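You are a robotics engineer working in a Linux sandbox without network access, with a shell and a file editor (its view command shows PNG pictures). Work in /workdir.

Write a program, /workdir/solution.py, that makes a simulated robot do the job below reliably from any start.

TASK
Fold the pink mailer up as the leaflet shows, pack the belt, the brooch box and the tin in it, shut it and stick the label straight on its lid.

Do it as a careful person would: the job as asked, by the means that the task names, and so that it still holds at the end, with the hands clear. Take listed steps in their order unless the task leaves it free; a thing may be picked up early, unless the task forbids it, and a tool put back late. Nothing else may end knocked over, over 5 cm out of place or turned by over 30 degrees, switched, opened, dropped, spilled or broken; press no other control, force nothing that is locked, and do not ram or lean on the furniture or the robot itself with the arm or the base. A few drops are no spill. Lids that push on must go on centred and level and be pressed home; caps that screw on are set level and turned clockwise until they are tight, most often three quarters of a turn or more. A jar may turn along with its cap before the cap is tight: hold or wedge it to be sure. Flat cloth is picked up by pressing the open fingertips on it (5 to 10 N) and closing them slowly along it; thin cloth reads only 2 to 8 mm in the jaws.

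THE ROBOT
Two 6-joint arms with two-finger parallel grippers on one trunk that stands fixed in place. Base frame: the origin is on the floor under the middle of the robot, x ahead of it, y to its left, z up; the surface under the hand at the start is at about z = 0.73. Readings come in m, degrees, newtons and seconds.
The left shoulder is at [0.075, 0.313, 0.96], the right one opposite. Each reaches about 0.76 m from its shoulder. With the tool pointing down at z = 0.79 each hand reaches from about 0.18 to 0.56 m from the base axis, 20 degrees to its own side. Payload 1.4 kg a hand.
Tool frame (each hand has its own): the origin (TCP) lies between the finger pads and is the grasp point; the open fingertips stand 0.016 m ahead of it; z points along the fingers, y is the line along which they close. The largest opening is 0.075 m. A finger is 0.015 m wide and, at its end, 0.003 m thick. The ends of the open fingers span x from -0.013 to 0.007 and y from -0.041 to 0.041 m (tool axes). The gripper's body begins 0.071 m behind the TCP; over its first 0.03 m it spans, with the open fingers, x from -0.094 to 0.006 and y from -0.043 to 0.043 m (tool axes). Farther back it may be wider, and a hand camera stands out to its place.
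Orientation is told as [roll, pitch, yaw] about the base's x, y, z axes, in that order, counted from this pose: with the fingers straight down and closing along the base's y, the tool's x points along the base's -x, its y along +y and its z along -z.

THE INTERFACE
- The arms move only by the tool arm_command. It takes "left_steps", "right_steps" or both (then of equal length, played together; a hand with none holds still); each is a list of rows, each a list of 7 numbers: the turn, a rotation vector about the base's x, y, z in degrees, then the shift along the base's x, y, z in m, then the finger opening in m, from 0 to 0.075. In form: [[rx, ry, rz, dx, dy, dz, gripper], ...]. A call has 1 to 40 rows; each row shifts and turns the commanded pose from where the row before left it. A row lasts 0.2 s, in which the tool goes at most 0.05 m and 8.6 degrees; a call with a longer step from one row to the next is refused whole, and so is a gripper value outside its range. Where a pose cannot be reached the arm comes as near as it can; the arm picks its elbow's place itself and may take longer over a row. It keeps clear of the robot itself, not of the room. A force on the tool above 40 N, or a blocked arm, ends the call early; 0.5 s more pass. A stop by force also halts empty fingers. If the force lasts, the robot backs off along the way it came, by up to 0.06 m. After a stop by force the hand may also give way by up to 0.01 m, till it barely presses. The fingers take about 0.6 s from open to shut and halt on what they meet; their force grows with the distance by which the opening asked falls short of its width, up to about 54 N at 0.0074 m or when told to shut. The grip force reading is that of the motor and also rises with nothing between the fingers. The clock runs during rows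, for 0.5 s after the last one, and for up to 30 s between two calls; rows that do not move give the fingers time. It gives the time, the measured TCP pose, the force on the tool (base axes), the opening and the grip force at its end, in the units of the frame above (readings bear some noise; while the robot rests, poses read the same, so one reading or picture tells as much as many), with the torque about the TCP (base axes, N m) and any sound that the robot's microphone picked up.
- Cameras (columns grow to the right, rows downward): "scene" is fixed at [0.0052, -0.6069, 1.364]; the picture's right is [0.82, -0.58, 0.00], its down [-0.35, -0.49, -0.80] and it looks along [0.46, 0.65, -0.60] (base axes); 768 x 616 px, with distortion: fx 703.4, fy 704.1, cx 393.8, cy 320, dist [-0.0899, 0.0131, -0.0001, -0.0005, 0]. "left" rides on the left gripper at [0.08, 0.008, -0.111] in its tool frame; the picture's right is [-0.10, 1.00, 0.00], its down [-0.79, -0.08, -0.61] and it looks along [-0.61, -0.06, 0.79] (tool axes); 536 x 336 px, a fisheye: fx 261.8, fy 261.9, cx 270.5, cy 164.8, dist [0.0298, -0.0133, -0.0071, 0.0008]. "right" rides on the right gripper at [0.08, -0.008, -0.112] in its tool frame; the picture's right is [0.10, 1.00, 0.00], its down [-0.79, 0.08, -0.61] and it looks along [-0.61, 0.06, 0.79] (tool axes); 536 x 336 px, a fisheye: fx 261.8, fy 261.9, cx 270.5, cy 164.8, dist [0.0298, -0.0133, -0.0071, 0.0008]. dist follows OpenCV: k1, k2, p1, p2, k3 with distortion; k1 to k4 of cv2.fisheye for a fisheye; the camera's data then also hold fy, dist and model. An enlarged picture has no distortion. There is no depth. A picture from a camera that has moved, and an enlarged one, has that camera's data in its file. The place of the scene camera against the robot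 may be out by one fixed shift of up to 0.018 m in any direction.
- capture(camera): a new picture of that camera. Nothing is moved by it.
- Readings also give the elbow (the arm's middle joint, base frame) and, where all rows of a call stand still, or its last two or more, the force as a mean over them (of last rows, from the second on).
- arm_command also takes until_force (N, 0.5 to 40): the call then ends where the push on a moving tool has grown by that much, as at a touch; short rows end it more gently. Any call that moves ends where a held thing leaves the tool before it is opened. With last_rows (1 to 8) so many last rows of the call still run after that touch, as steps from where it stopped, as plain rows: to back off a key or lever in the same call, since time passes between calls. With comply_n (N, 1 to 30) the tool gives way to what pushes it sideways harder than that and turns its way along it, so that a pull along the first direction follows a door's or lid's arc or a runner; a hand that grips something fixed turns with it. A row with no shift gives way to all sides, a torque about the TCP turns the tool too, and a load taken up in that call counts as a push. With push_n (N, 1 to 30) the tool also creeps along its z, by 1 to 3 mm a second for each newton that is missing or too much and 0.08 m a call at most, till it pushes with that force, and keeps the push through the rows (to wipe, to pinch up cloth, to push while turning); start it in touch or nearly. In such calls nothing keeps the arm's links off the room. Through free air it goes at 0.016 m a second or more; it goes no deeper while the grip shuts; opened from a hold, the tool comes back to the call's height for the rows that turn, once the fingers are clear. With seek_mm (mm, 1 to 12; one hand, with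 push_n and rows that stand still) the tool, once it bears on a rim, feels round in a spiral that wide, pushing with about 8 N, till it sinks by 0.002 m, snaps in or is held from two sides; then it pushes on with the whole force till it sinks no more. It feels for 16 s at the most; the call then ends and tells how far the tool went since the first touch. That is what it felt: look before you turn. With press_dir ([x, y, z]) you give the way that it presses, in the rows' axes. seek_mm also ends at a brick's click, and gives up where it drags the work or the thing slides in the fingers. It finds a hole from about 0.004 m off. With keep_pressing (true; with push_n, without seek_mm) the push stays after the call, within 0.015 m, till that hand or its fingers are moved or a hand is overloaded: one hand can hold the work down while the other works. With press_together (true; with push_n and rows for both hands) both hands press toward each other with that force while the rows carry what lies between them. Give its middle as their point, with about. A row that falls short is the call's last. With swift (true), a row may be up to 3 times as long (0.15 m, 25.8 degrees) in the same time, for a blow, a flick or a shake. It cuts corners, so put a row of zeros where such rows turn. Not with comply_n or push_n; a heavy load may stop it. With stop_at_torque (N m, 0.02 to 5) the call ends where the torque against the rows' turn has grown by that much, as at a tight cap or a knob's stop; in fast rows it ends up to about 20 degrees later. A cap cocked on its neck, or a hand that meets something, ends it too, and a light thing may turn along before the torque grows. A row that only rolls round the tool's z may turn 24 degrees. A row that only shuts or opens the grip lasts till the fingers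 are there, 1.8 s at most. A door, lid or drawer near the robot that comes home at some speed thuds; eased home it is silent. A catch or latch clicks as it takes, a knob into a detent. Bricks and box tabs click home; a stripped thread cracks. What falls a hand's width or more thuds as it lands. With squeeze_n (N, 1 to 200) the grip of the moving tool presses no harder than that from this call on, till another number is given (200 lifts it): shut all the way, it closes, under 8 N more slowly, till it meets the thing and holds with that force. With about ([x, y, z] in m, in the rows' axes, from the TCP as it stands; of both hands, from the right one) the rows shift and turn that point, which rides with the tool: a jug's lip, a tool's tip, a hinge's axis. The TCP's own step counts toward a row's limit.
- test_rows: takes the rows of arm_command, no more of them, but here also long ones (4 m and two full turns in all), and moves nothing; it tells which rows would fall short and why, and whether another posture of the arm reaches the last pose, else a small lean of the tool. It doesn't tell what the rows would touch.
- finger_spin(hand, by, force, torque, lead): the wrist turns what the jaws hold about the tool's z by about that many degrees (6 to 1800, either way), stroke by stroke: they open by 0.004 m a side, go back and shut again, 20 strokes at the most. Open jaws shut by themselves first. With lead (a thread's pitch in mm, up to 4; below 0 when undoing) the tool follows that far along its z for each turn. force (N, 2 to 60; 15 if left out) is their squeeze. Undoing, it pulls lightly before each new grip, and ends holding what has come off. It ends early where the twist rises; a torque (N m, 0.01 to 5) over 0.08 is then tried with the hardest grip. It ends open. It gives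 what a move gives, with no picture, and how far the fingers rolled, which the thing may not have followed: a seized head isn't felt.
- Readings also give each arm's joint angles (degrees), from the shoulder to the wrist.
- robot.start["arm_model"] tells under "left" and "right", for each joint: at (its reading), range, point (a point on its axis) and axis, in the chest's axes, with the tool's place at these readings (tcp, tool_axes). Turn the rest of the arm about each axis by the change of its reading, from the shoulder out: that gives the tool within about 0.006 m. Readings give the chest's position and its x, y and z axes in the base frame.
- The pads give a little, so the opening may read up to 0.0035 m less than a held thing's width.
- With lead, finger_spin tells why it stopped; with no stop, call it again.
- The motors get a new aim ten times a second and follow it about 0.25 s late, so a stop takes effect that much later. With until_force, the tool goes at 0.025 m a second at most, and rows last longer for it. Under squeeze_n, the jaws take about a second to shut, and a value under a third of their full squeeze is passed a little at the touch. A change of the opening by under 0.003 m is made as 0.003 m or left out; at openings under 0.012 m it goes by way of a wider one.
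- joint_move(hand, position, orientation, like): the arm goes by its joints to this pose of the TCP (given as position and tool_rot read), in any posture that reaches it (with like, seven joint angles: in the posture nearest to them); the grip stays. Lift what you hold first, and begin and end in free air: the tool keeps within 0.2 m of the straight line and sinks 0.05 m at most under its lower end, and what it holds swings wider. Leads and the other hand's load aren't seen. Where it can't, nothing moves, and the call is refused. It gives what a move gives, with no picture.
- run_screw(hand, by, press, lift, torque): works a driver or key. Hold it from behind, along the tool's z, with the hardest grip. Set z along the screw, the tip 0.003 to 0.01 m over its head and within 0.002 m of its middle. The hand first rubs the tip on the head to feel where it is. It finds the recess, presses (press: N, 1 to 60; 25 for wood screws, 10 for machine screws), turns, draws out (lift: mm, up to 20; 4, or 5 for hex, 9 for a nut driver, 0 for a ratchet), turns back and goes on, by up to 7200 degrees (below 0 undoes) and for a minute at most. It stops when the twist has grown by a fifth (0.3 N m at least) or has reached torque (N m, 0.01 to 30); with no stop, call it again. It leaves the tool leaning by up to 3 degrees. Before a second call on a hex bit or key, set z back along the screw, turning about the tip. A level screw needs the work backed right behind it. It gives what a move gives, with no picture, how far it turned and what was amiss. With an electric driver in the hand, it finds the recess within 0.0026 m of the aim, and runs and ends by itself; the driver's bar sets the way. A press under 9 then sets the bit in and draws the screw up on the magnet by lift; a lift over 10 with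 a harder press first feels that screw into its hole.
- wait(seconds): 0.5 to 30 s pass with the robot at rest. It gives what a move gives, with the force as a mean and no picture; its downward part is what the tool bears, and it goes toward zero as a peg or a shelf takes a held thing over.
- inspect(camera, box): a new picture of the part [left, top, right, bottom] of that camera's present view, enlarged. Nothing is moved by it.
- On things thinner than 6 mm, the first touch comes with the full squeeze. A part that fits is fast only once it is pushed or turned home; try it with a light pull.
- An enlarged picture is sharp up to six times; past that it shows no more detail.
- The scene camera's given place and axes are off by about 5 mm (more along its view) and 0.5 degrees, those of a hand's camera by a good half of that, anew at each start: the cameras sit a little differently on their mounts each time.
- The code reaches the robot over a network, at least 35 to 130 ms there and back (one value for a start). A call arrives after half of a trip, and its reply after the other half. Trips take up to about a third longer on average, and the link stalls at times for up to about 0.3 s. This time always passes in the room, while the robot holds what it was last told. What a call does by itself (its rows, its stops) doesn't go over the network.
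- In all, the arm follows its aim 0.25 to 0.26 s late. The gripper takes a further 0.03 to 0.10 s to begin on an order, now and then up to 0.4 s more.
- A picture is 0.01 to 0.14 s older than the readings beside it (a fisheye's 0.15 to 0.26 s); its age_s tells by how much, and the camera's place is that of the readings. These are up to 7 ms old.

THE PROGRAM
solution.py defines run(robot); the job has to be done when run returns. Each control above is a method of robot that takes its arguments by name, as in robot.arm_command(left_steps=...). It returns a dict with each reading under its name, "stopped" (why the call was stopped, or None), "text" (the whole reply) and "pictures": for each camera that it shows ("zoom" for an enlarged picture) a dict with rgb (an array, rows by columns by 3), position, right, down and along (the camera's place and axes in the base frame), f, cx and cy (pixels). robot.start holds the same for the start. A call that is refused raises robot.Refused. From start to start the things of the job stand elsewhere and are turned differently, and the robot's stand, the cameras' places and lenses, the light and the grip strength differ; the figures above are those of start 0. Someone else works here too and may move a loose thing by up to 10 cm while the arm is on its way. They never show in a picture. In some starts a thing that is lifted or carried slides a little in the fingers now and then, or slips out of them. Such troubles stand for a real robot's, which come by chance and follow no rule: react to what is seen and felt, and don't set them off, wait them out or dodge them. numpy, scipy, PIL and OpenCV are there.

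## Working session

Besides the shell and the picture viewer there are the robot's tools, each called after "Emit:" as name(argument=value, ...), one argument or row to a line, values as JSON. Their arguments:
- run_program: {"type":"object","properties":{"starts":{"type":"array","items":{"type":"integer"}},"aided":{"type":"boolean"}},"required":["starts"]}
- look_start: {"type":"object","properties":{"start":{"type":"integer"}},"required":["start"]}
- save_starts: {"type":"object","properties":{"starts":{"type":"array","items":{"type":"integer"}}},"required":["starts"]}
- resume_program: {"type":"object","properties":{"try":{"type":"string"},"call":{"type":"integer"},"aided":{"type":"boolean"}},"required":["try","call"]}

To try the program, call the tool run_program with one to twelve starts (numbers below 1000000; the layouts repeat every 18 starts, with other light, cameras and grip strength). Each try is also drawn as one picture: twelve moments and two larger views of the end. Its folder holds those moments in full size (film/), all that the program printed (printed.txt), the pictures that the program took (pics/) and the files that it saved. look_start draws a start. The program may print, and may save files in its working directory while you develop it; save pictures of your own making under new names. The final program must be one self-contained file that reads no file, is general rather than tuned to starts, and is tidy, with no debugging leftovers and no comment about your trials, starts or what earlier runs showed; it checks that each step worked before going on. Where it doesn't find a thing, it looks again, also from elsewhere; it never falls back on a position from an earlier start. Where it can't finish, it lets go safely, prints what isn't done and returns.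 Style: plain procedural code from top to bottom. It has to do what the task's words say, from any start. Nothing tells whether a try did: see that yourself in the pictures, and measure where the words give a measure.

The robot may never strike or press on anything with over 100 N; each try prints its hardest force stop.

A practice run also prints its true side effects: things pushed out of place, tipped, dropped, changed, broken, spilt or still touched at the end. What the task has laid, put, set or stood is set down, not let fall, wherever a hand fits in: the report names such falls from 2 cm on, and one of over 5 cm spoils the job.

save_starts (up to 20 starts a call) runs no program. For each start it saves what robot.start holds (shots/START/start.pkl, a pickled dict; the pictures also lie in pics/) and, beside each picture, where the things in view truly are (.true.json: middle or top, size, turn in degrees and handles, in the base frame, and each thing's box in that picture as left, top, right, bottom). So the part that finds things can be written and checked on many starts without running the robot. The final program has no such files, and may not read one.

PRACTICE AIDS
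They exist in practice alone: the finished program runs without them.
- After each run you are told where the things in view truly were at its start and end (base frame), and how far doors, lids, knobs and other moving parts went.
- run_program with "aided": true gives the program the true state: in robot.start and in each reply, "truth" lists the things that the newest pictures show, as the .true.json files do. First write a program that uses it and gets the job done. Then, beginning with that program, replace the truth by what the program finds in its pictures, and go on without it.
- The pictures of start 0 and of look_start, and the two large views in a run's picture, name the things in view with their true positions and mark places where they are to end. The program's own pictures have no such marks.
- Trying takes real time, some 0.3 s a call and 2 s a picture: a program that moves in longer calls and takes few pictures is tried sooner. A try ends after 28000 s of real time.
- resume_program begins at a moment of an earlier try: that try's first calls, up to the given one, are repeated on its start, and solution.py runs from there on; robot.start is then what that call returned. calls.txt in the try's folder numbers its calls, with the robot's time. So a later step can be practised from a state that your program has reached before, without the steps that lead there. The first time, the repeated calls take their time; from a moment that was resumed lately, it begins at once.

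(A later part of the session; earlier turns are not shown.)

```bash
cd /workdir && cat src/10_geometry.py src/20_motion.py
```

```text
"""Fold a roll-end mailer, pack three things in it, shut it and label it.

Lengths are in millimetres and angles in degrees, except where the robot is spoken to.
The mailer's own frame has its origin on the table under the middle of its base,
X to the right, Y toward the lid and Z up.
"""
import re

import cv2
import numpy as np
from scipy.optimize import least_squares
from scipy.spatial import ConvexHull
from scipy.spatial.transform import Rotation

HANDS = ("left", "right")
X_AXIS, Y_AXIS, UP = np.eye(3)
STATE = {}


class Failed(Exception):
    """A step did not work and cannot be mended."""


# ---------------------------------------------------------------- small geometry

def sin(a):
    return np.sin(np.radians(a))


def cos(a):
    return np.cos(np.radians(a))


def vec(*v):
    return np.array(v, float)


def unit(v):
    v = np.asarray(v, float)
    return v / np.linalg.norm(v, axis=-1, keepdims=True)


def dot(a, b):
    return (a * b).sum(-1, keepdims=True)


def cross(a, b):
    return a[..., [1, 2, 0]] * b[..., [2, 0, 1]] - a[..., [2, 0, 1]] * b[..., [1, 2, 0]]


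def angle_of(x, y):
    return np.degrees(np.arctan2(y, x))


def skew(v):
    return vec([0, -v[2], v[1]], [v[2], 0, -v[0]], [-v[1], v[0], 0])


def turn(rotvec):
    """Rotation matrix of a rotation vector."""
    angle = np.linalg.norm(rotvec)
    if angle < 1e-9:
        return np.eye(3)
    k = skew(np.asarray(rotvec, float) / angle)
    return np.eye(3) + sin(angle) * k + (1 - cos(angle)) * k @ k


def rotvec(R):
    return np.degrees(Rotation.from_matrix(R).as_rotvec())


def axes(z, x):
    """Tool axes with the fingers along z and the camera's side as near to x as can be."""
    z = unit(z)
    x = unit(x - z * dot(z, x))
    return np.stack([x, cross(z, x), z], -1)


def wrap(angle, period=360):
    return (angle + period / 2) % period - period / 2


# ---------------------------------------------------------------- the arms' kinematics
# A pose is that of the middle of the fingertips, which stand TIP ahead of the robot's TCP.
# These functions take one pose or an array of them.

TIP = 16.0
SIDE = {"left": -1, "right": 1}
SHOULDER = {"left": vec(60, 300, 960), "right": vec(60, -300, 960)}
UPPER_ARM, FOREARM, WRIST, HAND, ROLL_OFFSET, ELBOW_BEND = 264.0, 252.3, 74.0, 182.1, 44.5, 13.75
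JOINT_LOW = vec(-148, -88, ELBOW_BEND, -88, 2, -118)
JOINT_HIGH = vec(173, 118, 175, 88, 178, 118)
STIFFNESS = vec(80, 80, 80, 10, 10, 10) * np.pi / 180      # N m a degree
TOOL_DOWN = np.diag([-1.0, 1.0, -1.0])


def forward(hand, q):
    """Fingertip position, tool axes, joint axes and joint points at the joint angles q."""
    s = SIDE[hand]
    q = np.split(q, 6, -1)
    out = cos(s * q[0]) * (1, 0, 0) + sin(s * q[0]) * (0, 1, 0)
    across = cross(UP, out)
    a1 = 90 - q[1]
    a2 = a1 - q[2] + ELBOW_BEND
    a3 = a2 - q[3] - ELBOW_BEND
    shoulder = SHOULDER[hand] + 20 * out
    elbow = shoulder + UPPER_ARM * (cos(a1) * out + sin(a1) * UP)
    wrist = elbow + FOREARM * (cos(a2) * out + sin(a2) * UP)
    link = cos(a3) * out + sin(a3) * UP
    centre = wrist + WRIST * link
    k = cross(link, across)
    z = cos(s * (90 - q[4])) * link + sin(s * (90 - q[4])) * across
    x = -cos(s * q[5]) * k - sin(s * q[5]) * cross(z, k)
    return (centre + HAND * z + ROLL_OFFSET * x, np.stack([x, cross(z, x), z], -1),
            np.stack([s * UP + 0 * z, across, across, across, -s * k, s * z], -2),
            np.stack([SHOULDER[hand] + 0 * z, shoulder, elbow, wrist, centre, centre], -2))


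def inverse(hand, p, R):
    """Joint angles for a pose, and how far they keep from their limits (below 0: out of reach)."""
    s = SIDE[hand]
    x, z = R[..., 0], R[..., 2]
    centre = p - HAND * z - ROLL_OFFSET * x - SHOULDER[hand]
    out = unit(centre * (1, 1, 0))
    across = cross(UP, out)
    link = unit(z - across * dot(z, across))
    wrist = centre - WRIST * link
    r, h = dot(wrist, out) - 20, wrist[..., 2:]
    span = np.hypot(r, h)
    bend = np.arccos(np.clip((UPPER_ARM ** 2 + span ** 2 - FOREARM ** 2) / (2 * UPPER_ARM * span), -1, 1))
    a1 = angle_of(r, h) + np.degrees(bend)
    a2 = angle_of(r - UPPER_ARM * cos(a1), h - UPPER_ARM * sin(a1))
    a3 = angle_of(dot(link, out), link[..., 2:])
    k = cross(link, across)
    q = np.concatenate([s * angle_of(out[..., :1], out[..., 1:2]), 90 - a1, a1 - a2 + ELBOW_BEND,
                        wrap(a2 - a3 - ELBOW_BEND), 90 - s * angle_of(dot(z, link), dot(z, across)),
                        s * angle_of(-dot(x, k), -dot(x, cross(z, k)))], -1)
    return q, np.concatenate([q - JOINT_LOW, JOINT_HIGH - q, UPPER_ARM + FOREARM - span], -1).min(-1)


def jacobian(hand, q, point=None):
    """Shift (mm) and turn (degrees) of a point on the tool for a degree of each joint."""
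    p, _, joint_axes, points = forward(hand, q)
    levers = (p if point is None else point)[..., None, :] - points
    return np.concatenate([np.radians(cross(joint_axes, levers)), joint_axes], -1).swapaxes(-1, -2)


def gravity_torque(hand, q):
    """Rough torque (N m) that the arm's own weight puts on each joint."""
    _, R, joint_axes, points = forward(hand, q)
    centres = (points + np.roll(points, -1, -2)) / 2
    centres[..., 5, :] = points[..., 5, :] + R @ vec(10, 0, 70)
    borne = np.triu(np.ones((6, 6))) * 9.81 * vec(0, 1.2, 1.0, 0.45, 0.35, 0.7)
    levers = borne @ centres - borne.sum(1)[:, None] * points
    return dot(cross(levers, -UP), joint_axes)[..., 0] / 1000


# ---------------------------------------------------------------- moving the arms
# Paths are planned for the true fingertips. The commands differ from them by the calibrated
# errors of the joints, by what the soft joints need to push with a given force, and by their friction.

ARM = {}
# Rows: the joints' offsets, their sag for each N m, and the shift and turn of the camera on its mount.
USUAL_ERRORS = np.array([[0] * 6, [0, 0.06, 0.07, 0.45, 0.4, 0], [0] * 6], float)
ERROR_SPREAD = np.array([[2] * 6, [0, 0.03, 0.05, 0.2, 0.2, 0], [3, 3, 3, 0.3, 0.3, 0.3]])
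FLEX = vec(0.06, 0.06, 0.07, 0.45, 0.4, 0.4)             # degrees a N m by which the links give, unseen by the motors
FRICTION = vec(0.2, 0.45, 0.4, 0.35, 0.25, 0.25)       # degrees by which a joint trails its command
MOST_LAG = vec(7.5, 7.5, 7.5, 11, 11, 11, 125)           # by how much a command may lead each joint, and the fingertips


def start_arms(robot):
    STATE.update({"robot": robot, "reply": robot.start, "heard": "", "at work on": ()})
    for hand in HANDS:
        ARM[hand] = dict(zip(("offset", "sag", "mount"), USUAL_ERRORS), way_out=[])
        (p, R), (eye, camera_axes) = read_pose(hand), given_pose(robot.start["pictures"][hand])
        ARM[hand]["camera"] = (R.T @ (eye - p), R.T @ camera_axes)
        restart_arm(hand, 1000 * robot.start[hand + "_finger_gap"])


def pose(p, R, gap=0.0, force=(0, 0, 0), finger=0):
    """A waypoint. With finger +1 or -1, p is the end of that finger's pad instead of the middle."""
    return dict(p=np.asarray(p, float) - finger * gap / 2 * R[..., 1], R=R, gap=float(gap),
                force=np.asarray(force, float), torque=np.zeros(3), finger=finger)


def contact(way):
    return way["p"] + np.asarray(way["finger"] * way["gap"] / 2)[..., None] * way["R"][..., 1]


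def read_pose(hand):
    reply = STATE["reply"]
    R = Rotation.from_euler("xyz", reply[hand + "_tool_rot"], degrees=True).as_matrix() @ TOOL_DOWN
    return 1000 * vec(*reply[hand + "_position"]) + TIP * R[:, 2], R


def given_pose(picture):
    """The place and axes of a camera as its picture tells them."""
    u, _, v = np.linalg.svd(np.array([picture["right"], picture["down"], picture["along"]]).T)
    return 1000 * np.array(picture["position"]), u @ v


def read_joints(hand):
    return inverse(hand, *read_pose(hand))[0]


def joint_error(hand, q, load=0.0):
    """By how much the joints truly stand off their readings, while they push with these torques."""
    return ARM[hand]["offset"] + ARM[hand]["sag"] * gravity_torque(hand, q) - FLEX * load


def true_pose(hand):
    q = read_joints(hand)
    return forward(hand, q + joint_error(hand, q, ARM[hand]["load"]))[:2]


def read_gap(hand):
    return 1000 * STATE["reply"][hand + "_finger_gap"]


def restart_arm(hand, gap, load=0.0):
    """After a stop the arm is commanded to about where it reads, or read while it still bore a load."""
    q = read_joints(hand)
    ARM[hand].update(command=forward(hand, q + FLEX * load)[:2], q=q, drift=np.zeros(6), trim=np.zeros(6), load=0.0, exact=False)
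    ARM[hand]["aim"] = pose(*true_pose(hand), min(gap, 75))


def between(a, b, t):
    w = {k: a[k] + t * (b[k] - a[k]) for k in ("p", "gap", "force", "torque", "finger")}
    return {**b, **w, "R": turn(t * rotvec(b["R"] @ a["R"].T)) @ a["R"]}


def push_torque(hand, q, way):
    """The joints' torques for a waypoint's force; less if the arm would lag so far as to count as blocked."""
    wrench = np.concatenate([np.degrees(way["force"]) / 1000, way["torque"]], -1)
    slopes = jacobian(hand, q, contact(way))
    torque = (wrench[..., None] * slopes).sum(-2)
    lag = torque / STIFFNESS
    lag = np.concatenate([lag, np.linalg.norm(slopes[..., :3, :] @ lag[..., None], axis=-2)], -1)
    return torque / np.maximum(1, np.abs(lag / MOST_LAG).max(-1, keepdims=True))


def as_commanded(hand, way):
    """The pose that the robot is told for a waypoint, which is the one that its own guard looks at."""
    q = inverse(hand, way["p"], way["R"])[0]
    torque = push_torque(hand, q, way)
    p, R = forward(hand, q - joint_error(hand, q, torque) + torque / STIFFNESS)[:2]
    return {**way, "p": p, "R": R}


def row_to(hand, way):
    """The row of arm_command that takes a hand to a waypoint close by."""
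    arm = ARM[hand]
    q, margin = inverse(hand, way["p"], way["R"])
    if margin < 0:
        raise Failed(f"a place is out of the {hand} arm's reach")
    torque = push_torque(hand, q, way)
    q = q - joint_error(hand, q, torque)
    arm["drift"] = np.clip(arm["drift"] + (q - arm["q"]) / 0.25, -1, 1)
    arm["trim"] = arm["trim"] * np.exp(-np.abs(q - arm["q"]) / 3)
    p, R = forward(hand, q + torque / STIFFNESS + FRICTION * arm["drift"] + arm["trim"])[:2]
    p0, R0 = arm["command"]
    shift = (p - TIP * R[:, 2]) - (p0 - TIP * R0[:, 2])
    arm.update(command=(p, R), aim=way, q=q, load=torque)
    return [*rotvec(R @ R0.T), *(shift / 1000), float(np.clip(way.get("shut", way["gap"]), 0, 75)) / 1000]


def play(ways, **options):
    """Play as many waypoints, a row each, as fit in one call. Gives how many were passed, and any reason to stop."""
    before = {hand: dict(ARM[hand]) for hand in ways[0]}
    steps, numbers = {hand + "_steps": [] for hand in before}, []
    try:
        for number, way in enumerate(ways):
            if len(numbers) > 35:
                break
            rows = [row_to(hand, way[hand]) for hand in before]
            count = int(max(max(np.linalg.norm(r[:3]) / 8.4, np.linalg.norm(r[3:6]) / 0.048) for r in rows)) + 1
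            numbers += [number] * count
            for step, r in zip(steps.values(), rows):
                step += [[float(v) / count for v in r[:6]] + [r[6]]] * count
        verdict = STATE["robot"].test_rows(**steps)["text"]
        if "fall short" in verdict:
            raise Failed("the arms cannot make a move: " + verdict)
    except Failed:
        ARM.update(before)
        raise
    STATE["reply"] = STATE["robot"].arm_command(**steps, **options)
    STATE["heard"] += STATE["reply"].get("heard") or ""
    stop = STATE["reply"]["stopped"]
    row = re.search(r"row (\d+)", stop or "")
    return numbers[int(row[1]) - 1] if row else numbers[-1] + 1, stop


def spaced(paths, speed, spin, push):
    """The hands' waypoints for each row, at so many mm, degrees and newtons a row."""
    paths = {hand: [ARM[hand]["aim"]] + (path if isinstance(path, list) else [path]) for hand, path in paths.items()}
    longest = max(map(len, paths.values()))
    paths = {hand: path + path[-1:] * (longest - len(path)) for hand, path in paths.items()}
    ways = []
    for i in range(1, longest):
        count = max(max(np.linalg.norm(path[i]["p"] - path[i - 1]["p"]) / speed,
                        np.linalg.norm(rotvec(path[i]["R"] @ path[i - 1]["R"].T)) / spin,
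                        np.linalg.norm(path[i]["force"] - path[i - 1]["force"]) / push,
                        abs(path[i]["gap"] - path[i - 1]["gap"]) / 25) for path in paths.values())
        count = max(1, int(np.ceil(count - 1e-6)))
        ways += [{hand: between(path[i - 1], path[i], (k + 1) / count) for hand, path in paths.items()}
                 for k in range(count)]
    return ways


def move(paths, speed=20.0, spin=6.0, push=4.0, rest=1, patience=2, **options):
    """Lead one hand or both through waypoints. A stop slackens both arms; they go on gently, so many times."""
    ways = spaced(paths, speed, spin, push)
    ways += ways[-1:] * rest
    while ways:
        passed, stop = play(ways, **options)
        ways = ways[passed:]
        if stop:
            note("STOP", stop[:70])  #dev
            aims = {hand: ARM[hand]["aim"] for hand in HANDS}
            for hand, aim in aims.items():
                restart_arm(hand, aim["gap"], ARM[hand]["load"] * (hand not in stop))
                ARM[hand]["aim"]["shut"] = aim.get("shut", aim["gap"])
            patience -= 1
            if patience < 0:
                raise Failed("an arm was stopped: " + stop)
            ways = [{**aims, **way} for way in ways]
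            ways = spaced(ways[0] if ways else aims, 3, 2, 1.5) + ways[1:]


def jump(hand, way):
    """Go by the joints to a pose in free air; this also tells the robot the exact command."""
    q = inverse(hand, way["p"], way["R"])[0]
    q = q - joint_error(hand, q)
    p, R = forward(hand, q)[:2]
    STATE["reply"] = STATE["robot"].joint_move(
        hand=hand, position=[float(v) for v in (p - TIP * R[:, 2]) / 1000],
        orientation=[float(v) for v in Rotation.from_matrix(R @ TOOL_DOWN).as_euler("xyz", degrees=True)],
        like=[float(v) for v in np.insert(q, 2, 0)])
    ARM[hand].update(command=(p, R), aim=dict(way, gap=ARM[hand]["aim"]["gap"]), q=q, drift=np.zeros(6), trim=np.zeros(6),
                     exact=True)


def settle(hand, tolerance=1.0):
    """In free air, nudge the joints until the fingertips are where they are meant to be."""
    for _ in range(4):
        arm = ARM[hand]
        lag = arm["q"] - read_joints(hand)
        slope = jacobian(hand, arm["q"])[:3]
        if np.linalg.norm(slope @ lag) < tolerance:
            break
        large = np.linalg.norm(slope * lag, axis=0) > tolerance / 2
        arm["trim"] = arm["trim"] + np.where(large & (lag * arm["drift"] > 0), lag, 0)
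        arm["drift"] = np.where(large, np.sign(lag), arm["drift"])
        move({hand: arm["aim"]}, rest=0)
    note("settle", hand, _, jacobian(hand, arm["q"])[:3] @ (arm["q"] - read_joints(hand)))  #dev
```

```bash
cd /workdir && cat src/30_model.py
```

```text
# ---------------------------------------------------------------- the mailer as hinged panels

CARD = 3.0
TABLE = 730.0
MAILER = dict(place=vec(380, -60, TABLE), yaw=-90.0, folds={})


def circle(x, y, radius, first, last, count):
    return [(x + radius * cos(a), y + radius * sin(a)) for a in np.linspace(first, last, count)]


def mirror(points, sx=1, sy=1):
    """Mirrored points, still anticlockwise."""
    return [(sx * x, sy * y) for x, y in points][::sx * sy]


def edge_samples(lines, step=4):
    """Points (x, y, dx, dy) about a step apart along the lines."""
    samples = []
    for line in lines:
        for a, b in zip(np.array(line[:-1], float), np.array(line[1:], float)):
            count = max(1, round(np.linalg.norm(b - a) / step))
            samples += [[*(a + (b - a) * (i + 0.5) / count), *unit(b - a)] for i in range(count)]
    return np.array(samples).reshape(-1, 4)


def blank_panels():
    """Each panel's parent, crease, outline and cut edges on the flat blank."""
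    panels = {}

    def add(name, parent, crease, outline, cuts):
        panels[name] = dict(parent=parent, crease=vec(*crease, 0), outline=np.array(outline, float),
                            out=np.sign(vec(*crease, 0)), cuts=edge_samples(cuts), hull=ConvexHull(outline).equations)

    slot = [(79.3, 16.8), (79.3, 39.5), (84.3, 39.5), (84.3, 16.8), (79.3, 16.8)]
    rim = [(-85, -114.7), *circle(0, -114.7, 11, 180, 0, 7), (85, -114.7)]
    tuck = [(72.5, 218.5), *circle(52, 253, 20.5, 0, 90, 5)]
    tuck += mirror(tuck, -1)
    ear = [(85, 57), (130.5, 57), (134.3, 61.5), (134.3, 96.8), (109.5, 111.2), (85, 112.4)]
    wing = [(77.5, 117.5), (85, 118.7), (96.7, 124.4), (109.5, 135.4), (120.3, 148.7), (128.6, 162), (128.6, 194),
            (77.5, 212.4)]
    outer = [(88, -55.3), (149.5, -55.3), (149.5, 55.3), (88, 55.3)]
    inner = [(156.5, -51), (214.5, -48.2), (214.5, 48.2), (156.5, 51)]
    add("base", None, (0, 0), [(-88, -54), (88, -54), (88, 54), (-88, 54)],
        [mirror(slot, sx, sy) for sx in (1, -1) for sy in (1, -1)])
    add("front wall", "base", (0, -54), [(-85, -54), *rim, (85, -54)], [rim])
    add("back wall", "base", (0, 54), [(85, 54), (85, 115), (-85, 115), (-85, 54)], [])
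    add("lid", "back wall", (0, 115), [(77.5, 115), (77.5, 218.5), (-77.5, 218.5), (-77.5, 115)], [])
    add("tuck", "lid", (0, 218.5), tuck, [tuck])
    for side, s in SIDE.items():
        add(side + " front ear", "front wall", (85 * s, 0), mirror(ear, s, -1), [mirror(ear, s, -1)])
        add(side + " back ear", "back wall", (85 * s, 0), mirror(ear, s), [mirror(ear, s)])
        add(side + " lid wing", "lid", (77.5 * s, 0), mirror(wing, s), [mirror(wing, s)])
        add(side + " outer wall", "base", (88 * s, 0), mirror(outer, s),
            [mirror([(95, -55.3), outer[1]], s, sy) for sy in (1, -1)])
        add(side + " wall top", side + " outer wall", (149.5 * s, 0),
            mirror([(149.5, -51), inner[0], inner[3], (149.5, 51)], s), [])
        add(side + " inner wall", side + " wall top", (156.5 * s, 0), mirror(inner, s),
            [mirror(inner[:2] + [(214.5, -39)], s, sy) for sy in (1, -1)] + [mirror([(214.5, -16), (214.5, 16)], s)])
    return panels


PANELS = blank_panels()


def panel_frames(mailer):
    """For each panel (R, t): a point of the flat blank's middle plane lies at R @ point + t."""
    frames = {"base": (turn(mailer["yaw"] * UP), mailer["place"] + CARD / 2 * UP)}
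    for name, panel in PANELS.items():
        if panel["parent"]:
            R0, t0 = frames[panel["parent"]]
            R = turn(cross(panel["out"], UP) * mailer["folds"].get(name, 0))
            frames[name] = (R0 @ R, t0 + R0 @ (panel["crease"] - R @ panel["crease"]))
    return frames


def within(outline, points):
    a, b = outline, np.roll(outline, -1, 0)
    x, y = points[:, :1], points[:, 1:2]
    crossing = x < (b[:, 0] - a[:, 0]) * (y - a[:, 1]) / (b[:, 1] - a[:, 1] + 1e-9) + a[:, 0]
    return (((a[:, 1] > y) != (b[:, 1] > y)) & crossing).sum(1) % 2 == 1


def first_hit(frames, eye, points):
    """Where the rays from the eye first meet card: 1 at the points themselves, infinite if nowhere."""
    nearest = np.full(len(points), np.inf)
    for name, (R, t) in frames.items():
        e, q = (eye - t) @ R, (points - t) @ R
        along = (np.sign(e[2]) * CARD / 2 - e[2]) / (q[:, 2] - e[2] + 1e-9)
        met = (along > 0) & within(PANELS[name]["outline"], e + along[:, None] * (q - e))
        nearest = np.where(met, np.minimum(along, nearest), nearest)
    return nearest


def on_mailer(*point):
    return MAILER["place"] + along_mailer(*point)


def along_mailer(*direction):
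    return turn(MAILER["yaw"] * UP) @ vec(*direction)


def in_mailer(point):
    return (point - MAILER["place"]) @ turn(MAILER["yaw"] * UP)


def fold(name):
    return MAILER["folds"].get(name, 0.0)


def folded(changes=(), without=()):
    """The panels' frames as they are, or as they would be with some folds changed."""
    frames = panel_frames({**MAILER, "folds": {**MAILER["folds"], **dict(changes)}})
    return {name: frame for name, frame in frames.items() if name not in without}


def on_panel(name, x, y):
    """Where a point of the flat blank now is, in the mailer's frame."""
    R, t = folded()[name]
    return in_mailer(R @ vec(x, y, 0) + t)


def panel_axes(name, changes=()):
    """Where the flat blank's X, Y and Z now point on a panel, in the mailer's frame."""
    return (turn(-MAILER["yaw"] * UP) @ folded(changes)[name][0]).T


# ---------------------------------------------------------------- room for the hands

def gripper_balls():
    """Rows (x, y, z, radius, finger) that roughly fill the shut gripper, from its fingertips."""
    balls = []
    for z, half in ((-3, 1.6), (-10, 2.3), (-19, 3.4), (-30, 5), (-42, 7.5), (-55, 10.5), (-70, 13.5)):
        far = np.interp(-z, (0, 51, 71), (-6, -55, -94))
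        for x in np.linspace(6 - half, far + half, 2 + int((6 - far) / 18)):
            balls += [(x, s * half, z, half, s) for s in (1, -1)]
    balls += [(x, y, -102, 17, 0) for x in (-9, -33, -56, -79) for y in (-27, 0, 27)]
    balls += [(-ROLL_OFFSET, 0, z, 36, 0) for z in (-130, -155, -182)]
    balls += [(x, 0, -140, 12, 0) for x in (5, 30, 55)] + [(84, 0, -135, 24, 0)]
    return np.array(balls)


GRIPPER = gripper_balls()
# Balls along the arm, as mixtures of the shoulder, the elbow, the wrist and the wrist's centre.
LINK_BALLS = np.array([(0, 0, 0.5, 0.5), *((0, t, 1 - t, 0) for t in np.linspace(0, 1, 6)), (0.2, 0.8, 0, 0), (0.4, 0.6, 0, 0)])
RADII = np.r_[GRIPPER[:, 3], 46, [46] * len(LINK_BALLS)]
# The room that each ball should keep from the card, which the fingertips are meant to touch.
CARD_ROOM = np.r_[np.minimum(-0.22 * GRIPPER[:, 2] - 3, 18), [18] * (1 + len(LINK_BALLS))]
# Boxes are (middle, axes, half size).
BODY = [(vec(0, 0, 823), np.eye(3), vec(152, 480, 23)), *((vec(60, y, 900), np.eye(3), vec(55, 55, 70)) for y in (300, -300))]
ROOM = {}


def arm_balls(hand, way):
    """Middles of the balls round the gripper, the wrist and the arm."""
    local = GRIPPER[:, :3] + np.multiply.outer(way["gap"], GRIPPER[:, 4:] * (0, 0.5, 0))
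    _, _, joint_axes, joints = forward(hand, inverse(hand, way["p"], way["R"])[0])
    motor = joints[..., 4:5, :] - 64 * SIDE[hand] * joint_axes[..., 4:5, :]
    links = LINK_BALLS @ joints[..., 1:5, :]
    return np.concatenate([way["p"][..., None, :] + local @ way["R"].swapaxes(-1, -2), motor, links], -2)


def box_gaps(points, boxes):
    return np.min([np.linalg.norm(np.maximum(np.abs((points - middle) @ R) - half, 0), axis=-1)
                   for middle, R, half in boxes], 0)


def hand_gaps(balls, others):
    squares = dot(balls, balls) + dot(others, others)[:, 0] - 2 * balls @ others.T
    return (np.sqrt(np.abs(squares)) - RADII).min(-1) - RADII


def card_gaps(balls, frames):
    least = balls[..., 2] - MAILER["place"][2]
    for name, (R, t) in frames.items():
        hull, local = PANELS[name]["hull"], (balls - t) @ R
        aside = np.maximum((local[..., :2] @ hull[:, :2].T + hull[:, 2]).max(-1), 0)
        least = np.minimum(least, np.hypot(aside, local[..., 2]) - CARD / 2)
    return least - RADII


def other(hand):
    return HANDS[1 - HANDS.index(hand)]


def room_gaps(hand, way, beside):
    """For each ball, how far it keeps from the robot, the things about and the other hand's poses beside it."""
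    order = as_commanded(hand, way)
    balls, told = arm_balls(hand, way), arm_balls(hand, order)
    gaps = [box_gaps(balls, BODY) - RADII, 1.5 * (box_gaps(told, BODY) - RADII - 15)]
    for name, box in ROOM.items():
        gaps.append(box_gaps(balls, [box]) - RADII + (20 - CARD_ROOM) * (name in STATE["at work on"]))
    for theirs in beside:
        gaps += [hand_gaps(balls, arm_balls(other(hand), theirs)) - 6,
                 hand_gaps(told, arm_balls(other(hand), as_commanded(other(hand), theirs))) - 4]
    return np.min(gaps, 0)


def crowding(hand, way, shapes, beside=None):
    """How short of room a pose is, or each of an array of them; infinite if it cannot be taken."""
    order = as_commanded(hand, way)
    joints = np.minimum(inverse(hand, way["p"], way["R"])[1], inverse(hand, order["p"], order["R"])[1])
    short = 20 - room_gaps(hand, way, [ARM[other(hand)]["aim"]] if beside is None else beside)
    balls = arm_balls(hand, way)
    for frames in shapes:
        short = np.maximum(short, CARD_ROOM - card_gaps(balls, frames))
    short = np.maximum(np.concatenate([short, 24 - 2 * joints[..., None]], -1), 0)
    return np.where(short.max(-1) < 18, short.max(-1) ** 2 + 0.2 * (short ** 2).sum(-1), np.inf)


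def stacked(ways):
    """Waypoints, or waypoints of arrays, as one waypoint of arrays."""
    return {key: np.array([way[key] for way in ways]) for key in ("p", "R", "gap", "force", "torque", "finger")}


def least_crowded(hand, paths, shapes=None, beside=None):
    """(cost, path) of the first of several paths with enough room, or else of the one with the most."""
    best = (np.inf, None)
    for path in paths:
        cost = crowding(hand, stacked(path), [folded()] if shapes is None else shapes, beside).max()
        if cost < best[0]:
            best = (cost, path)
        if cost < 40:
            break
    return best


def roomiest(hand, paths, shapes=None, beside=None):
    cost, path = least_crowded(hand, paths, shapes, beside)
    note("room", hand, cost)  #dev
    if path is None:
        raise Failed(f"there is no room for the {hand} hand to work")
    return path


def home(hand, gap=75.0):
    return pose(vec(250, -380 * SIDE[hand], 940), TOOL_DOWN, gap)


def clearance(hand, way, bulk=0.0):
    """How far an arm keeps from everything, with a thing of some bulk at its fingertips."""
    gaps = np.minimum(card_gaps(arm_balls(hand, way), folded()), room_gaps(hand, way, [ARM[other(hand)]["aim"]]))
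    return (gaps - bulk * (CARD_ROOM < 0)).min(-1)


def travel(hand, goal, rest=1, bulk=0.0):
    """Go through free air to a pose, by a detour if the straight way in the joints is not clear."""
    start = ARM[hand]["aim"]
    (first, _), (last, margin), (away, _) = (inverse(hand, w["p"], w["R"]) for w in (start, goal, home(hand)))
    if margin < 0:
        raise Failed(f"a place is out of the {hand} arm's reach")
    ends = [(w["p"], min(clearance(hand, w, bulk), 25) - 3) for w in (start, goal)]
    chance = np.random.default_rng(0)
    for attempt in range(400):
        pull = min(0.3 + attempt / 16, 1)
        leads = [inverse(hand, w["p"] + pull * (chance.uniform(0, 70) * UP - chance.uniform(0, 90) * w["R"][:, 2]), w["R"])[0]
                 for w in (start, goal)]
        vias = [q + pull * chance.uniform(0, 1) * (away - q) * (1, 1, 1, 1, 1, chance.uniform(0, 1))
                + pull * chance.normal(0, 8, 6) for q in leads]
        vias = [leads[0], *vias, leads[1]] if attempt % 2 == 0 else leads
        corners = [first] + [np.clip(q, JOINT_LOW + 3, JOINT_HIGH - 3) for q in vias if attempt] + [last]
        joints = np.vstack([np.linspace(a, b, int(np.abs((b - a) / vec(4, 4, 4, 7, 7, 8)).max()) + 2)[1:]
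                            for a, b in zip(corners[:-1], corners[1:])])
        p, R = forward(hand, joints)[:2]
        gain, enough = (0.15, 22) if attempt < 100 else (0.05, 22 - attempt / 35)
        needed = np.minimum(enough, np.minimum(*(c + gain * np.linalg.norm(p - end, axis=1) for end, c in ends)))
        gaps = np.interp(np.linspace(0, 1, len(p) + 1)[1:], (0.4, 0.7), (start["gap"], goal["gap"]))
        if (clearance(hand, dict(pose(p, R), gap=gaps), bulk) > needed).all():
            ways = [dict(goal, p=a, R=b, gap=c) for a, b, c in zip(p, R, gaps)]
            # The robot's guard reckons with the opening that the fingers have when a call begins.
            closing = (gaps > goal["gap"] + 1).sum() + 1 if start["gap"] > goal["gap"] + 15 else 0
            for part, rows in ((ways[:closing], 0), (ways[closing:], rest)):
                if part:
                    move({hand: part}, speed=45, spin=8.3, rest=rows, patience=0)
            return
    raise Failed(f"there is no free way for the {hand} arm")


# ---------------------------------------------------------------- how to hold the hand along a stroke

def all_stances():
    """Tool axes in the mailer's frame, about 15 degrees apart, from straight down to nearly level."""
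    stances = []
    for tilt, step in ((0, 360), (12, 45), (23, 30), (34, 15), (45, 15), (56, 15), (66, 15)):
        for heading in range(0, 360, step):
            lean = turn(tilt * cross(vec(cos(heading), sin(heading), 0), UP))
            stances += [lean @ turn(spin * UP) @ TOOL_DOWN for spin in range(0, 360, 15)]
    return np.array(stances)


STANCES = all_stances()
CAMERA_SIDE, JAW_LINE, POINTING = STANCES.transpose(2, 0, 1)


def knot(point, push=(0, 0, 0), folds=(), force=(0, 0, 0), gap=0.0, finger=0, only=True, panel=None):
    """A place, in the mailer's frame, where a fingertip touches a panel while it pushes one way."""
    return dict(point=vec(*point), push=vec(*push), shapes=[folded(f) for f in (folds if isinstance(folds, list) else [folds])],
                force=vec(*force), gap=gap, finger=finger, only=np.broadcast_to(only, len(STANCES)), panel=panel)


def overlap(hand, k, way):
    """How far the fingers would reach through the panel that their tip is to push."""
    (R, t), hull = k["shapes"][0][k["panel"]], PANELS[k["panel"]]["hull"]
    local = (arm_balls(hand, way) - t) @ R
    aside = (local[..., :2] @ hull[:, :2].T + hull[:, 2]).max(-1)
    depth = np.sign(along_mailer(*k["push"]) @ R[:, 2]) * local[..., 2] + CARD / 2
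    return np.maximum(np.minimum(depth, 3 - aside) + RADII, 0)[..., np.flatnonzero(GRIPPER[:, 4])].max(-1)


def knot_pose(k, stance):
    """The fingertip stands back from the card by what it measures that way."""
    back = np.abs(k["push"] @ STANCES[stance]) @ (4.5, 1.5 if k["finger"] else 3.0, 0)
    return pose(MAILER["place"] + (k["point"] - back[..., None] * k["push"]) @ turn(MAILER["yaw"] * UP).T,
                turn(MAILER["yaw"] * UP) @ STANCES[stance], k["gap"], along_mailer(*k["force"]), k["finger"])


def knot_costs(hand, k, beside=None):
    """The stances that can be taken at a knot, how short of room they are, and their joint angles."""
    stances = np.flatnonzero(k["only"])
    way = knot_pose(k, stances)
    q, margin = inverse(hand, way["p"], way["R"])
    stances, q = stances[margin > 3], q[margin > 3]
    way = knot_pose(k, stances)
    cost = crowding(hand, way, k["shapes"], beside) + (4 * overlap(hand, k, way) ** 2 if k["panel"] else 0)
    best = np.argsort(cost)[:min(500, np.isfinite(cost).sum())]
    return stances[best], cost[best], q[best]


def plan(hand, knots, beside=None):
    """Waypoints through the knots, with the hand turned so that it has room and turns little."""
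    layers = []
    for k in knots:
        stances, cost, q = knot_costs(hand, k, beside)
        before = None
        if layers and len(stances):
            last, total, last_q, _ = layers[-1]
            cosines = (STANCES[stances].reshape(-1, 9) @ STANCES[last].reshape(-1, 9).T - 1) / 2
            swing = np.degrees(np.arccos(np.clip(cosines, -1, 1)))
            steps = total + np.where((swing < 25) & (np.abs(q[:, None] - last_q).max(2) < 45), 0.1 * swing ** 2, np.inf)
            before, cost = steps.argmin(1), cost + steps.min(1)
        if not np.isfinite(cost).any():
            note("no plan at", len(layers), k["point"], len(stances))  #dev
            raise Failed(f"there is no room for the {hand} hand to work")
        layers.append((stances, cost, q, before))
    ways, choice = [], layers[-1][1].argmin()
    note("plan", hand, layers[-1][1].min())  #dev
    for k, (stances, _, _, before) in zip(knots[::-1], layers[::-1]):
        ways.insert(0, knot_pose(k, stances[choice]))
        choice = None if before is None else before[choice]
    return ways
```

```bash
cd /workdir && cat src/60_moves.py src/70_place.py
```

```text
# ---------------------------------------------------------------- ways of handling the card
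# A hand that is at work has a way out, by which it leaves when it is done or when something goes wrong.

def tool(z, x):
    """Tool axes from directions in the mailer's frame."""
    return axes(along_mailer(*z), along_mailer(*x))


def slanted(tilt, heading, roll=0.0):
    """Tool axes that point down and, by the tilt, along a heading in the mailer's frame (0 is X, 90 is Y)."""
    out = vec(cos(heading), sin(heading), 0)
    R = tool(sin(tilt) * out - cos(tilt) * UP, -out)
    return turn(roll * R[:, 2]) @ R


def overhang(R, thickness=3.0):
    """How far the lowest corner of a fingertip lies under the middle of its end."""
    return 4.0 * abs(R[2, 0]) + thickness * abs(R[2, 1])


def shifted(way, shift=(0, 0, 0), **changes):
    return {**way, "p": way["p"] + shift, **changes}


def slack(way, rise=0.0):
    return shifted(way, rise * UP, force=np.zeros(3), torque=np.zeros(3))


def carried(way, place, yaw):
    """A waypoint as it is when the mailer has gone to another place."""
    T = turn((yaw - MAILER["yaw"]) * UP)
    return {**way, "p": place + (way["p"] - MAILER["place"]) @ T.T, "R": T @ way["R"], "force": way["force"] @ T.T}


def pause(seconds):
    STATE["reply"] = STATE["robot"].wait(seconds=seconds)


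def enter(hand, path, bulk=0.0):
    """Go to the beginning of a path, which is also the way out."""
    travel(hand, path[0], rest=0, bulk=bulk)
    ARM[hand]["way_out"] = path[::-1]


def release(hand, way_out=None):
    """Ease off, open as far as on the way in, and leave."""
    way, out = ARM[hand]["aim"], way_out or ARM[hand]["way_out"]
    ARM[hand]["way_out"] = []
    if out:
        out = out[np.argmin([np.linalg.norm(w["p"] - way["p"]) for w in out]):]
        out = [pose(w["p"], w["R"], w["gap"]) for w in out]
        opened = pose(way["p"], way["R"], out[0]["gap"])
        if opened["gap"] > way.get("shut", way["gap"]) + 3:
            move({hand: slack(way)}, push=3, rest=0)
            out = [opened, opened] + out
        move({hand: out}, speed=11, rest=0, squeeze_n=200)


def withdraw():
    """Both hands let go, the one that holds the mailer down last, and go home."""
    order = sorted(HANDS, key=lambda hand: ARM[hand].get("holding", False))
    for hand in order:
        release(hand)
        ARM[hand]["holding"] = False
    STATE["at work on"] = ()
    for hand in order[::-1]:
        go_home(hand)


def go_home(hand):
    way = ARM[hand]["aim"]
    if np.linalg.norm(way["p"] - home(hand)["p"]) > 15:
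        travel(hand, home(hand), rest=0)
    if not ARM[hand]["exact"]:
        jump(hand, home(hand))


def land(hand, way):
    """From above a place, come down gently and then press as the waypoint says."""
    move({hand: slack(way, 5)}, speed=8, rest=0)
    move({hand: [slack(way, -1.5), shifted(way, force=-4 * UP)]}, speed=1.5, push=1, rest=0)
    move({hand: way}, push=3)


def press_on(hand, way, force):
    enter(hand, [slack(way, 25), slack(way, 8), slack(way)])
    land(hand, shifted(way, force=-force * UP))
    show(hand, "press")  #dev


def hold(hand, spots, beside, folds, force=18.0, gaps=(60, 40, 0)):
    """Press the mailer down at one of some spots, out of the way of the other hand and of the coming folds."""
    best, least = None, np.inf
    for rank, gap in enumerate(gaps):
        level = (np.abs(JAW_LINE[:, 2]) < 0.02) | (gap == 0)
        for spot in spots:
            k = knot((*spot, CARD)[:3], -UP, [{}, *folds], -force * UP, gap, only=level & (POINTING[:, 2] < -0.55))
            stances, cost, _ = knot_costs(hand, k, beside)
            way = knot_pose(k, stances)
            cost = cost + crowding(hand, slack(way, 25), k["shapes"][:1], beside[:1]) + 60 * rank
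            cost = cost + 0.01 * np.degrees(np.arccos(-POINTING[stances, 2])) ** 2
            if len(cost) and cost.min() < least:
                best, least = knot_pose(k, stances[cost.argmin()]), cost.min()
    note("hold", hand, least)  #dev
    if best is None:
        raise Failed(f"there is no room for the {hand} hand to hold the mailer")
    press_on(hand, best, force)
    ARM[hand]["holding"] = True


def pinch(hand, path):
    """Go in along a path and shut the fingers on the faces of a panel."""
    enter(hand, path)
    settle(hand)
    move({hand: path[1:]}, speed=10)
    settle(hand)
    move({hand: shifted(path[-1], gap=CARD, shut=0)}, rest=3, squeeze_n=200)
    show(hand, f"pinched {read_gap(hand):.1f}")  #dev
    if not 1 < read_gap(hand) < 5:
        raise Failed(f"the {hand} hand did not get hold of the card")
    ARM[hand]["holding"] = True


def bear(hand, force, point=None):
    """Bear down on what a hand has pinched, as if at another point if one is given."""
    way = ARM[hand]["aim"]
    lever = np.zeros(3) if point is None else point - way["p"]
    move({hand: shifted(way, force=-force * UP, torque=cross(lever, -force * UP) / 1000)}, push=2.5, rest=0)


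def softness(hand, direction):
    """Millimetres by which the fingertips give to a newton."""
    slopes = direction @ jacobian(hand, ARM[hand]["q"])[:3]
    return float((np.degrees(slopes) / 1000 / STIFFNESS) @ slopes)


def follow(hand, path, hinge, axis, most=3.0):
    """Push a flap round its crease, as hard as it takes to keep up with the waypoints. A pinching hand bears the push."""
    holder, extra, moved = other(hand), 0.0, np.zeros(3)
    grip, (p0, R0) = ARM[holder]["aim"], true_pose(holder)
    for aim in path:
        lag, aimed = 0.0, cross(axis, contact(aim) - hinge)
        for _ in range(3):
            way = shifted(aim, moved, force=turn(-lag / 2 * axis) @ (aim["force"] + extra * unit(aimed)))
            if "shut" in grip:
                back = -0.8 * way["force"] * (1, 1, 0)
                brace = dict(grip, force=grip["force"] + back, torque=cross(way["p"] - grip["p"], back) / 1000)
                move({hand: way, holder: brace}, speed=8, push=2, rest=0)
                p, R = true_pose(holder)
                moved = p + R @ R0.T @ (hinge - p0) - hinge
            else:
                move({hand: way}, speed=6, push=2, rest=0)
            p, R = true_pose(hand)
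            got = cross(axis, contact(dict(way, p=p, R=R)) - hinge - moved)
            lag = angle_of(got @ aimed, cross(got, aimed) @ axis)
            note(f"lag {lag:.0f} r {np.linalg.norm(got):.0f} extra {extra:.1f} moved {moved.round()}", tstr())  #dev
            behind = np.radians(lag) * np.linalg.norm(aimed)
            last, extra = extra, float(np.clip(extra + 0.7 * behind / softness(hand, unit(aimed)), -0.7, most))
            if lag < 10 or last == most:
                break


def fold_flap(hand, name, spot, top, forces, reach=42):
    """Fold a flap over with the shut fingers, while the other hand holds the mailer. The spot is on its crease."""
    start, hinge, frame = fold(name), on_panel(name, *spot), panel_axes(name, {name: 0})
    out, face = PANELS[name]["out"] @ frame, frame[2]

    def at(angle, r=reach, away=0.0, share=1.0, rise=0.0):
        push = -sin(angle) * out + cos(angle) * face
        point = hinge + r * (cos(angle) * out + sin(angle) * face) - (CARD / 2 + away) * push + rise * UP
        force = share * (np.interp(angle, (55, 90), forces) if start < 20 else forces[1])
        return knot(point, push, {name: angle}, force * push, only=POINTING @ push > -0.5, panel=name)

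    angles = np.linspace(start, top, int((top - start) / 15) + 2)[1:]
    path = plan(hand, [at(start, reach + 26, 14, 0, 20), at(start, away=12, share=0), at(start, share=0),
                       *(at(angle) for angle in angles)])
    grip = ARM[other(hand)]["aim"]
    enter(hand, path)
    move({hand: path[1]}, speed=10)
    settle(hand)
    move({hand: path[2]}, speed=6, rest=0)
    follow(hand, path[3:], on_mailer(*hinge), along_mailer(*cross(out, face)))
    pause(2)
    closeup(); show(hand, name)  #dev
    rest = MAILER["folds"][name] = 0.6 * (top - 9)
    back = [slack(way) for way, angle in zip(path[2:], (start, *angles)) if angle > rest - 28][::-1]
    move({hand: back + [shifted(back[-1], 35 * along_mailer(*out) + 15 * UP)], other(hand): grip}, speed=12, rest=0)
    ARM[hand]["way_out"] = []


# ---------------------------------------------------------------- bringing the mailer to where the hands have room

BEST_PLACE, BEST_YAW = vec(350, -15), -90.0
BASE_CORNERS = [(-70, -56, 0), (70, -56, 0)]


def outline_points():
    return np.vstack([PANELS[name]["cuts"][::3, :2] @ R[:, :2].T + t for name, (R, t) in folded().items()])


def can_slide(outline, place, yaw):
    """Whether the mailer can go straight to a place without brushing anything."""
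    places = [(MAILER["place"] + t * (place - MAILER["place"]), MAILER["yaw"] + t * (yaw - MAILER["yaw"])) for t in np.linspace(0, 1, 9)]
    rooms = box_gaps(np.array([p + outline @ turn(a * UP).T for p, a in places]), ROOM.values()).min(1)
    return rooms.min() > min(rooms[0] - 2, 10) and rooms[-1] > min(rooms[0] - 1, 14)


def work(hand, paths, spot=None, force=16):
    """A hand, the paths that it may choose from, and the poses in which the other hand could hold a spot down meanwhile."""
    paths, s = list(paths), SIDE[other(hand)]
    holds = spot and stacked([pose(on_mailer(*spot, CARD), slanted(tilt, 90 + s * heading, roll), 0, -force * UP)
                              for tilt in (12, 34) for heading in (30, 80, 130, 180) for roll in (-60, 0, 60, 180)])
    return dict(hand=hand, paths=paths, ways=stacked([stacked(path[1:3] + path[4::3] + path[-1:]) for path in paths]), holds=holds,
                tolls=np.zeros(len(paths)))


def some(ways, which):
    return {key: value[which] for key, value in ways.items()}


def choose(job, place, yaw, limit=np.inf):
    """How short of room the hands would be at a work if the mailer lay at a place, and by which path."""
    hand, ways, best = job["hand"], carried(job["ways"], place, yaw), (limit, None)
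    reached = np.flatnonzero(inverse(hand, ways["p"], ways["R"])[1].min(1) > 3)
    for first in range(0, len(reached), 12):
        batch = reached[first:first + 12]
        for cost, i in zip(crowding(hand, some(ways, batch), [], []).max(1) + job["tolls"][batch], batch):
            if job["holds"] and cost < best[0] - 10:
                cost += crowding(other(hand), carried(job["holds"], place, yaw), [], [some(ways, (i, k)) for k in (0, -3, -1)]).min()
            if cost < best[0] - 10:
                best = (cost, job["paths"][i])
            if best[0] < 15 + job["tolls"][i]:
                return best
    return best


def best_path(job):
    cost, path = choose(job, MAILER["place"], MAILER["yaw"])
    note("room", job["hand"], cost)  #dev
    if path is None:
        raise Failed(f"there is no room for the {job['hand']} hand to work")
    return path


def find_place(options, supported=BASE_CORNERS, toll=0.0, exits=()):
    """(place, yaw, number of the option) with the most room for one of some lists of works.

    A move costs a toll. One of the exits, the works by which the mailer is moved on, has to be possible there too.
    """
    outline, here = in_mailer(outline_points()), vec(*MAILER["place"][:2], MAILER["yaw"])
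    spots = np.stack(np.meshgrid(np.arange(270, 481, 8), np.arange(-210, 151, 15), np.arange(-130, -49, 8)), -1).reshape(-1, 3)
    spots = np.vstack([here, spots])
    costs = (((spots - (*BEST_PLACE, BEST_YAW)) / (10, 25, 4)) ** 2).sum(1) + 0.05 * np.linalg.norm(spots - here, axis=1)
    costs[1:] += toll
    least, best = 1500.0, None
    for i in np.argsort(costs):
        if costs[i] >= least:
            break
        place, yaw = vec(*spots[i, :2], MAILER["place"][2]), float(spots[i, 2])
        if (place + supported @ turn(yaw * UP).T)[:, 0].min() > STATE["table edge"] + 6 * (i > 0) and can_slide(outline, place, yaw):
            for number, works in enumerate(options):
                cost = costs[i] + 30 * number
                for job in works:
                    cost += choose(job, place, yaw, least - cost + 1)[0] if cost < least else 0
                if cost < least and (not exits or any(choose(job, place, yaw, 900)[1] for job in exits)):
                    least, best = cost, (place, yaw, number)
    if best is None:
        raise Failed("there is no place where the hands have room")
    note("place", least, *best)  #dev
    return best


def is_here(place, yaw):
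    return np.linalg.norm(place - MAILER["place"]) < 1 and abs(yaw - MAILER["yaw"]) < 1


def slide(hand, place, yaw):
    """Move the mailer by a wall that the hand has pinched."""
    way = slack(ARM[hand]["aim"])
    goal = carried(way, place, yaw)
    move({hand: [way, slack(way, 2), slack(goal, 2), goal]}, speed=10, spin=3)
    ARM[hand]["way_out"] = [carried(w, place, yaw) for w in ARM[hand]["way_out"]]
    MAILER.update(place=place, yaw=yaw)


def front_pinches(hand, place, yaw, angle=90.0):
    """Paths onto the front wall from the hand's own side, each with its pose at the place where the mailer is to go."""
    s, lean = SIDE[hand], turn((angle - 90) * along_mailer(-1, 0, 0))
    for tilt in (38, 30, 22, 46):
        for x in (38, 30):
            way = pose(on_mailer(s * x, -54 - 34.5 * cos(angle), 36 * sin(angle)), lean @ slanted(tilt, 90 + 90 * s), 32)
            yield [shifted(way, 45 * UP), way, carried(shifted(way, force=-10 * UP), place, yaw)]


def front_holds(hands=HANDS):
    return [work(hand, front_pinches(hand, MAILER["place"], MAILER["yaw"], 78)) for hand in hands]


def hands_for_front():
    """The hands that have room to take the front wall where it now is."""
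    return [job["hand"] for job in front_holds(HANDS[::-1]) if choose(job, MAILER["place"], MAILER["yaw"], 900)[1]]


def hold_front(hands, place, yaw):
    """Pinch the front wall with the first of the hands that has room, set it upright and slide the mailer to a place."""
    plans = [(*least_crowded(hand, front_pinches(hand, place, yaw, fold("front wall")), [], []), hand) for hand in hands]
    _, path, hand = min(plans, key=lambda plan: plan[0])
    note("room", hand, _)  #dev
    if path is None:
        raise Failed("there is no room to take hold of the front wall")
    go_home(other(hand))
    pinch(hand, path[:2])
    way, upright = ARM[hand]["aim"], turn((fold("front wall") - 90) * along_mailer(1, 0, 0))
    crease = on_mailer(0, -54, CARD / 2)
    move({hand: dict(way, p=crease + upright @ (way["p"] - crease), R=upright @ way["R"])}, spin=3, rest=0)
    MAILER["folds"]["front wall"] = 90.0
    slide(hand, place, yaw)
    return hand


def drag(place, yaw, height=CARD):
    """Press both open fingertips on the flat blank, or on the shut lid, and move the mailer."""
    force, best = 8.0, (np.inf,)
    for hand in HANDS:
        for spot in ((0, 10), (0, 50), (0, -30), (0, 90)) if height == CARD else ((0, 0),):
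            k = knot((*spot, height), -UP, force=-force * UP, gap=70, only=(np.abs(JAW_LINE[:, 2]) < 0.02) & (POINTING[:, 2] < -0.8))
            stances, cost, _ = knot_costs(hand, k)
            cost = cost + crowding(hand, carried(knot_pose(k, stances), place, yaw), [])
            cost = cost + 0.05 * np.degrees(np.arccos(-POINTING[stances, 2])) ** 2 + 0.2 * abs(spot[1] - 30)
            if len(cost) and cost.min() < best[0]:
                best = (cost.min(), hand, knot_pose(k, stances[cost.argmin()]))
    if len(best) == 1:
        raise Failed("there is no room to move the blank")
    _, hand, way = best
    note("room", hand, _)  #dev
    press_on(hand, way, force)
    goal, radius = carried(way, place, yaw), way["gap"] / 2
    motion = unit(np.r_[goal["p"] - way["p"], np.radians(yaw - MAILER["yaw"]) * radius])
    rub = dict(force=force * (0.7 * motion[:3] - UP), torque=0.7 * force * motion[3] * radius / 1000 * UP)
    move({hand: [dict(way, **rub), dict(goal, **rub)]}, speed=6, spin=2, push=2)
    closeup(); show(hand, "dragged")  #dev
    p, R = true_pose(hand)
    end = dict(goal, p=vec(*p[:2], goal["p"][2]))
    move({hand: end}, push=2, rest=0)
    release(hand, [slack(end), slack(end, 25)])
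    MAILER.update(place=place, yaw=yaw)
```

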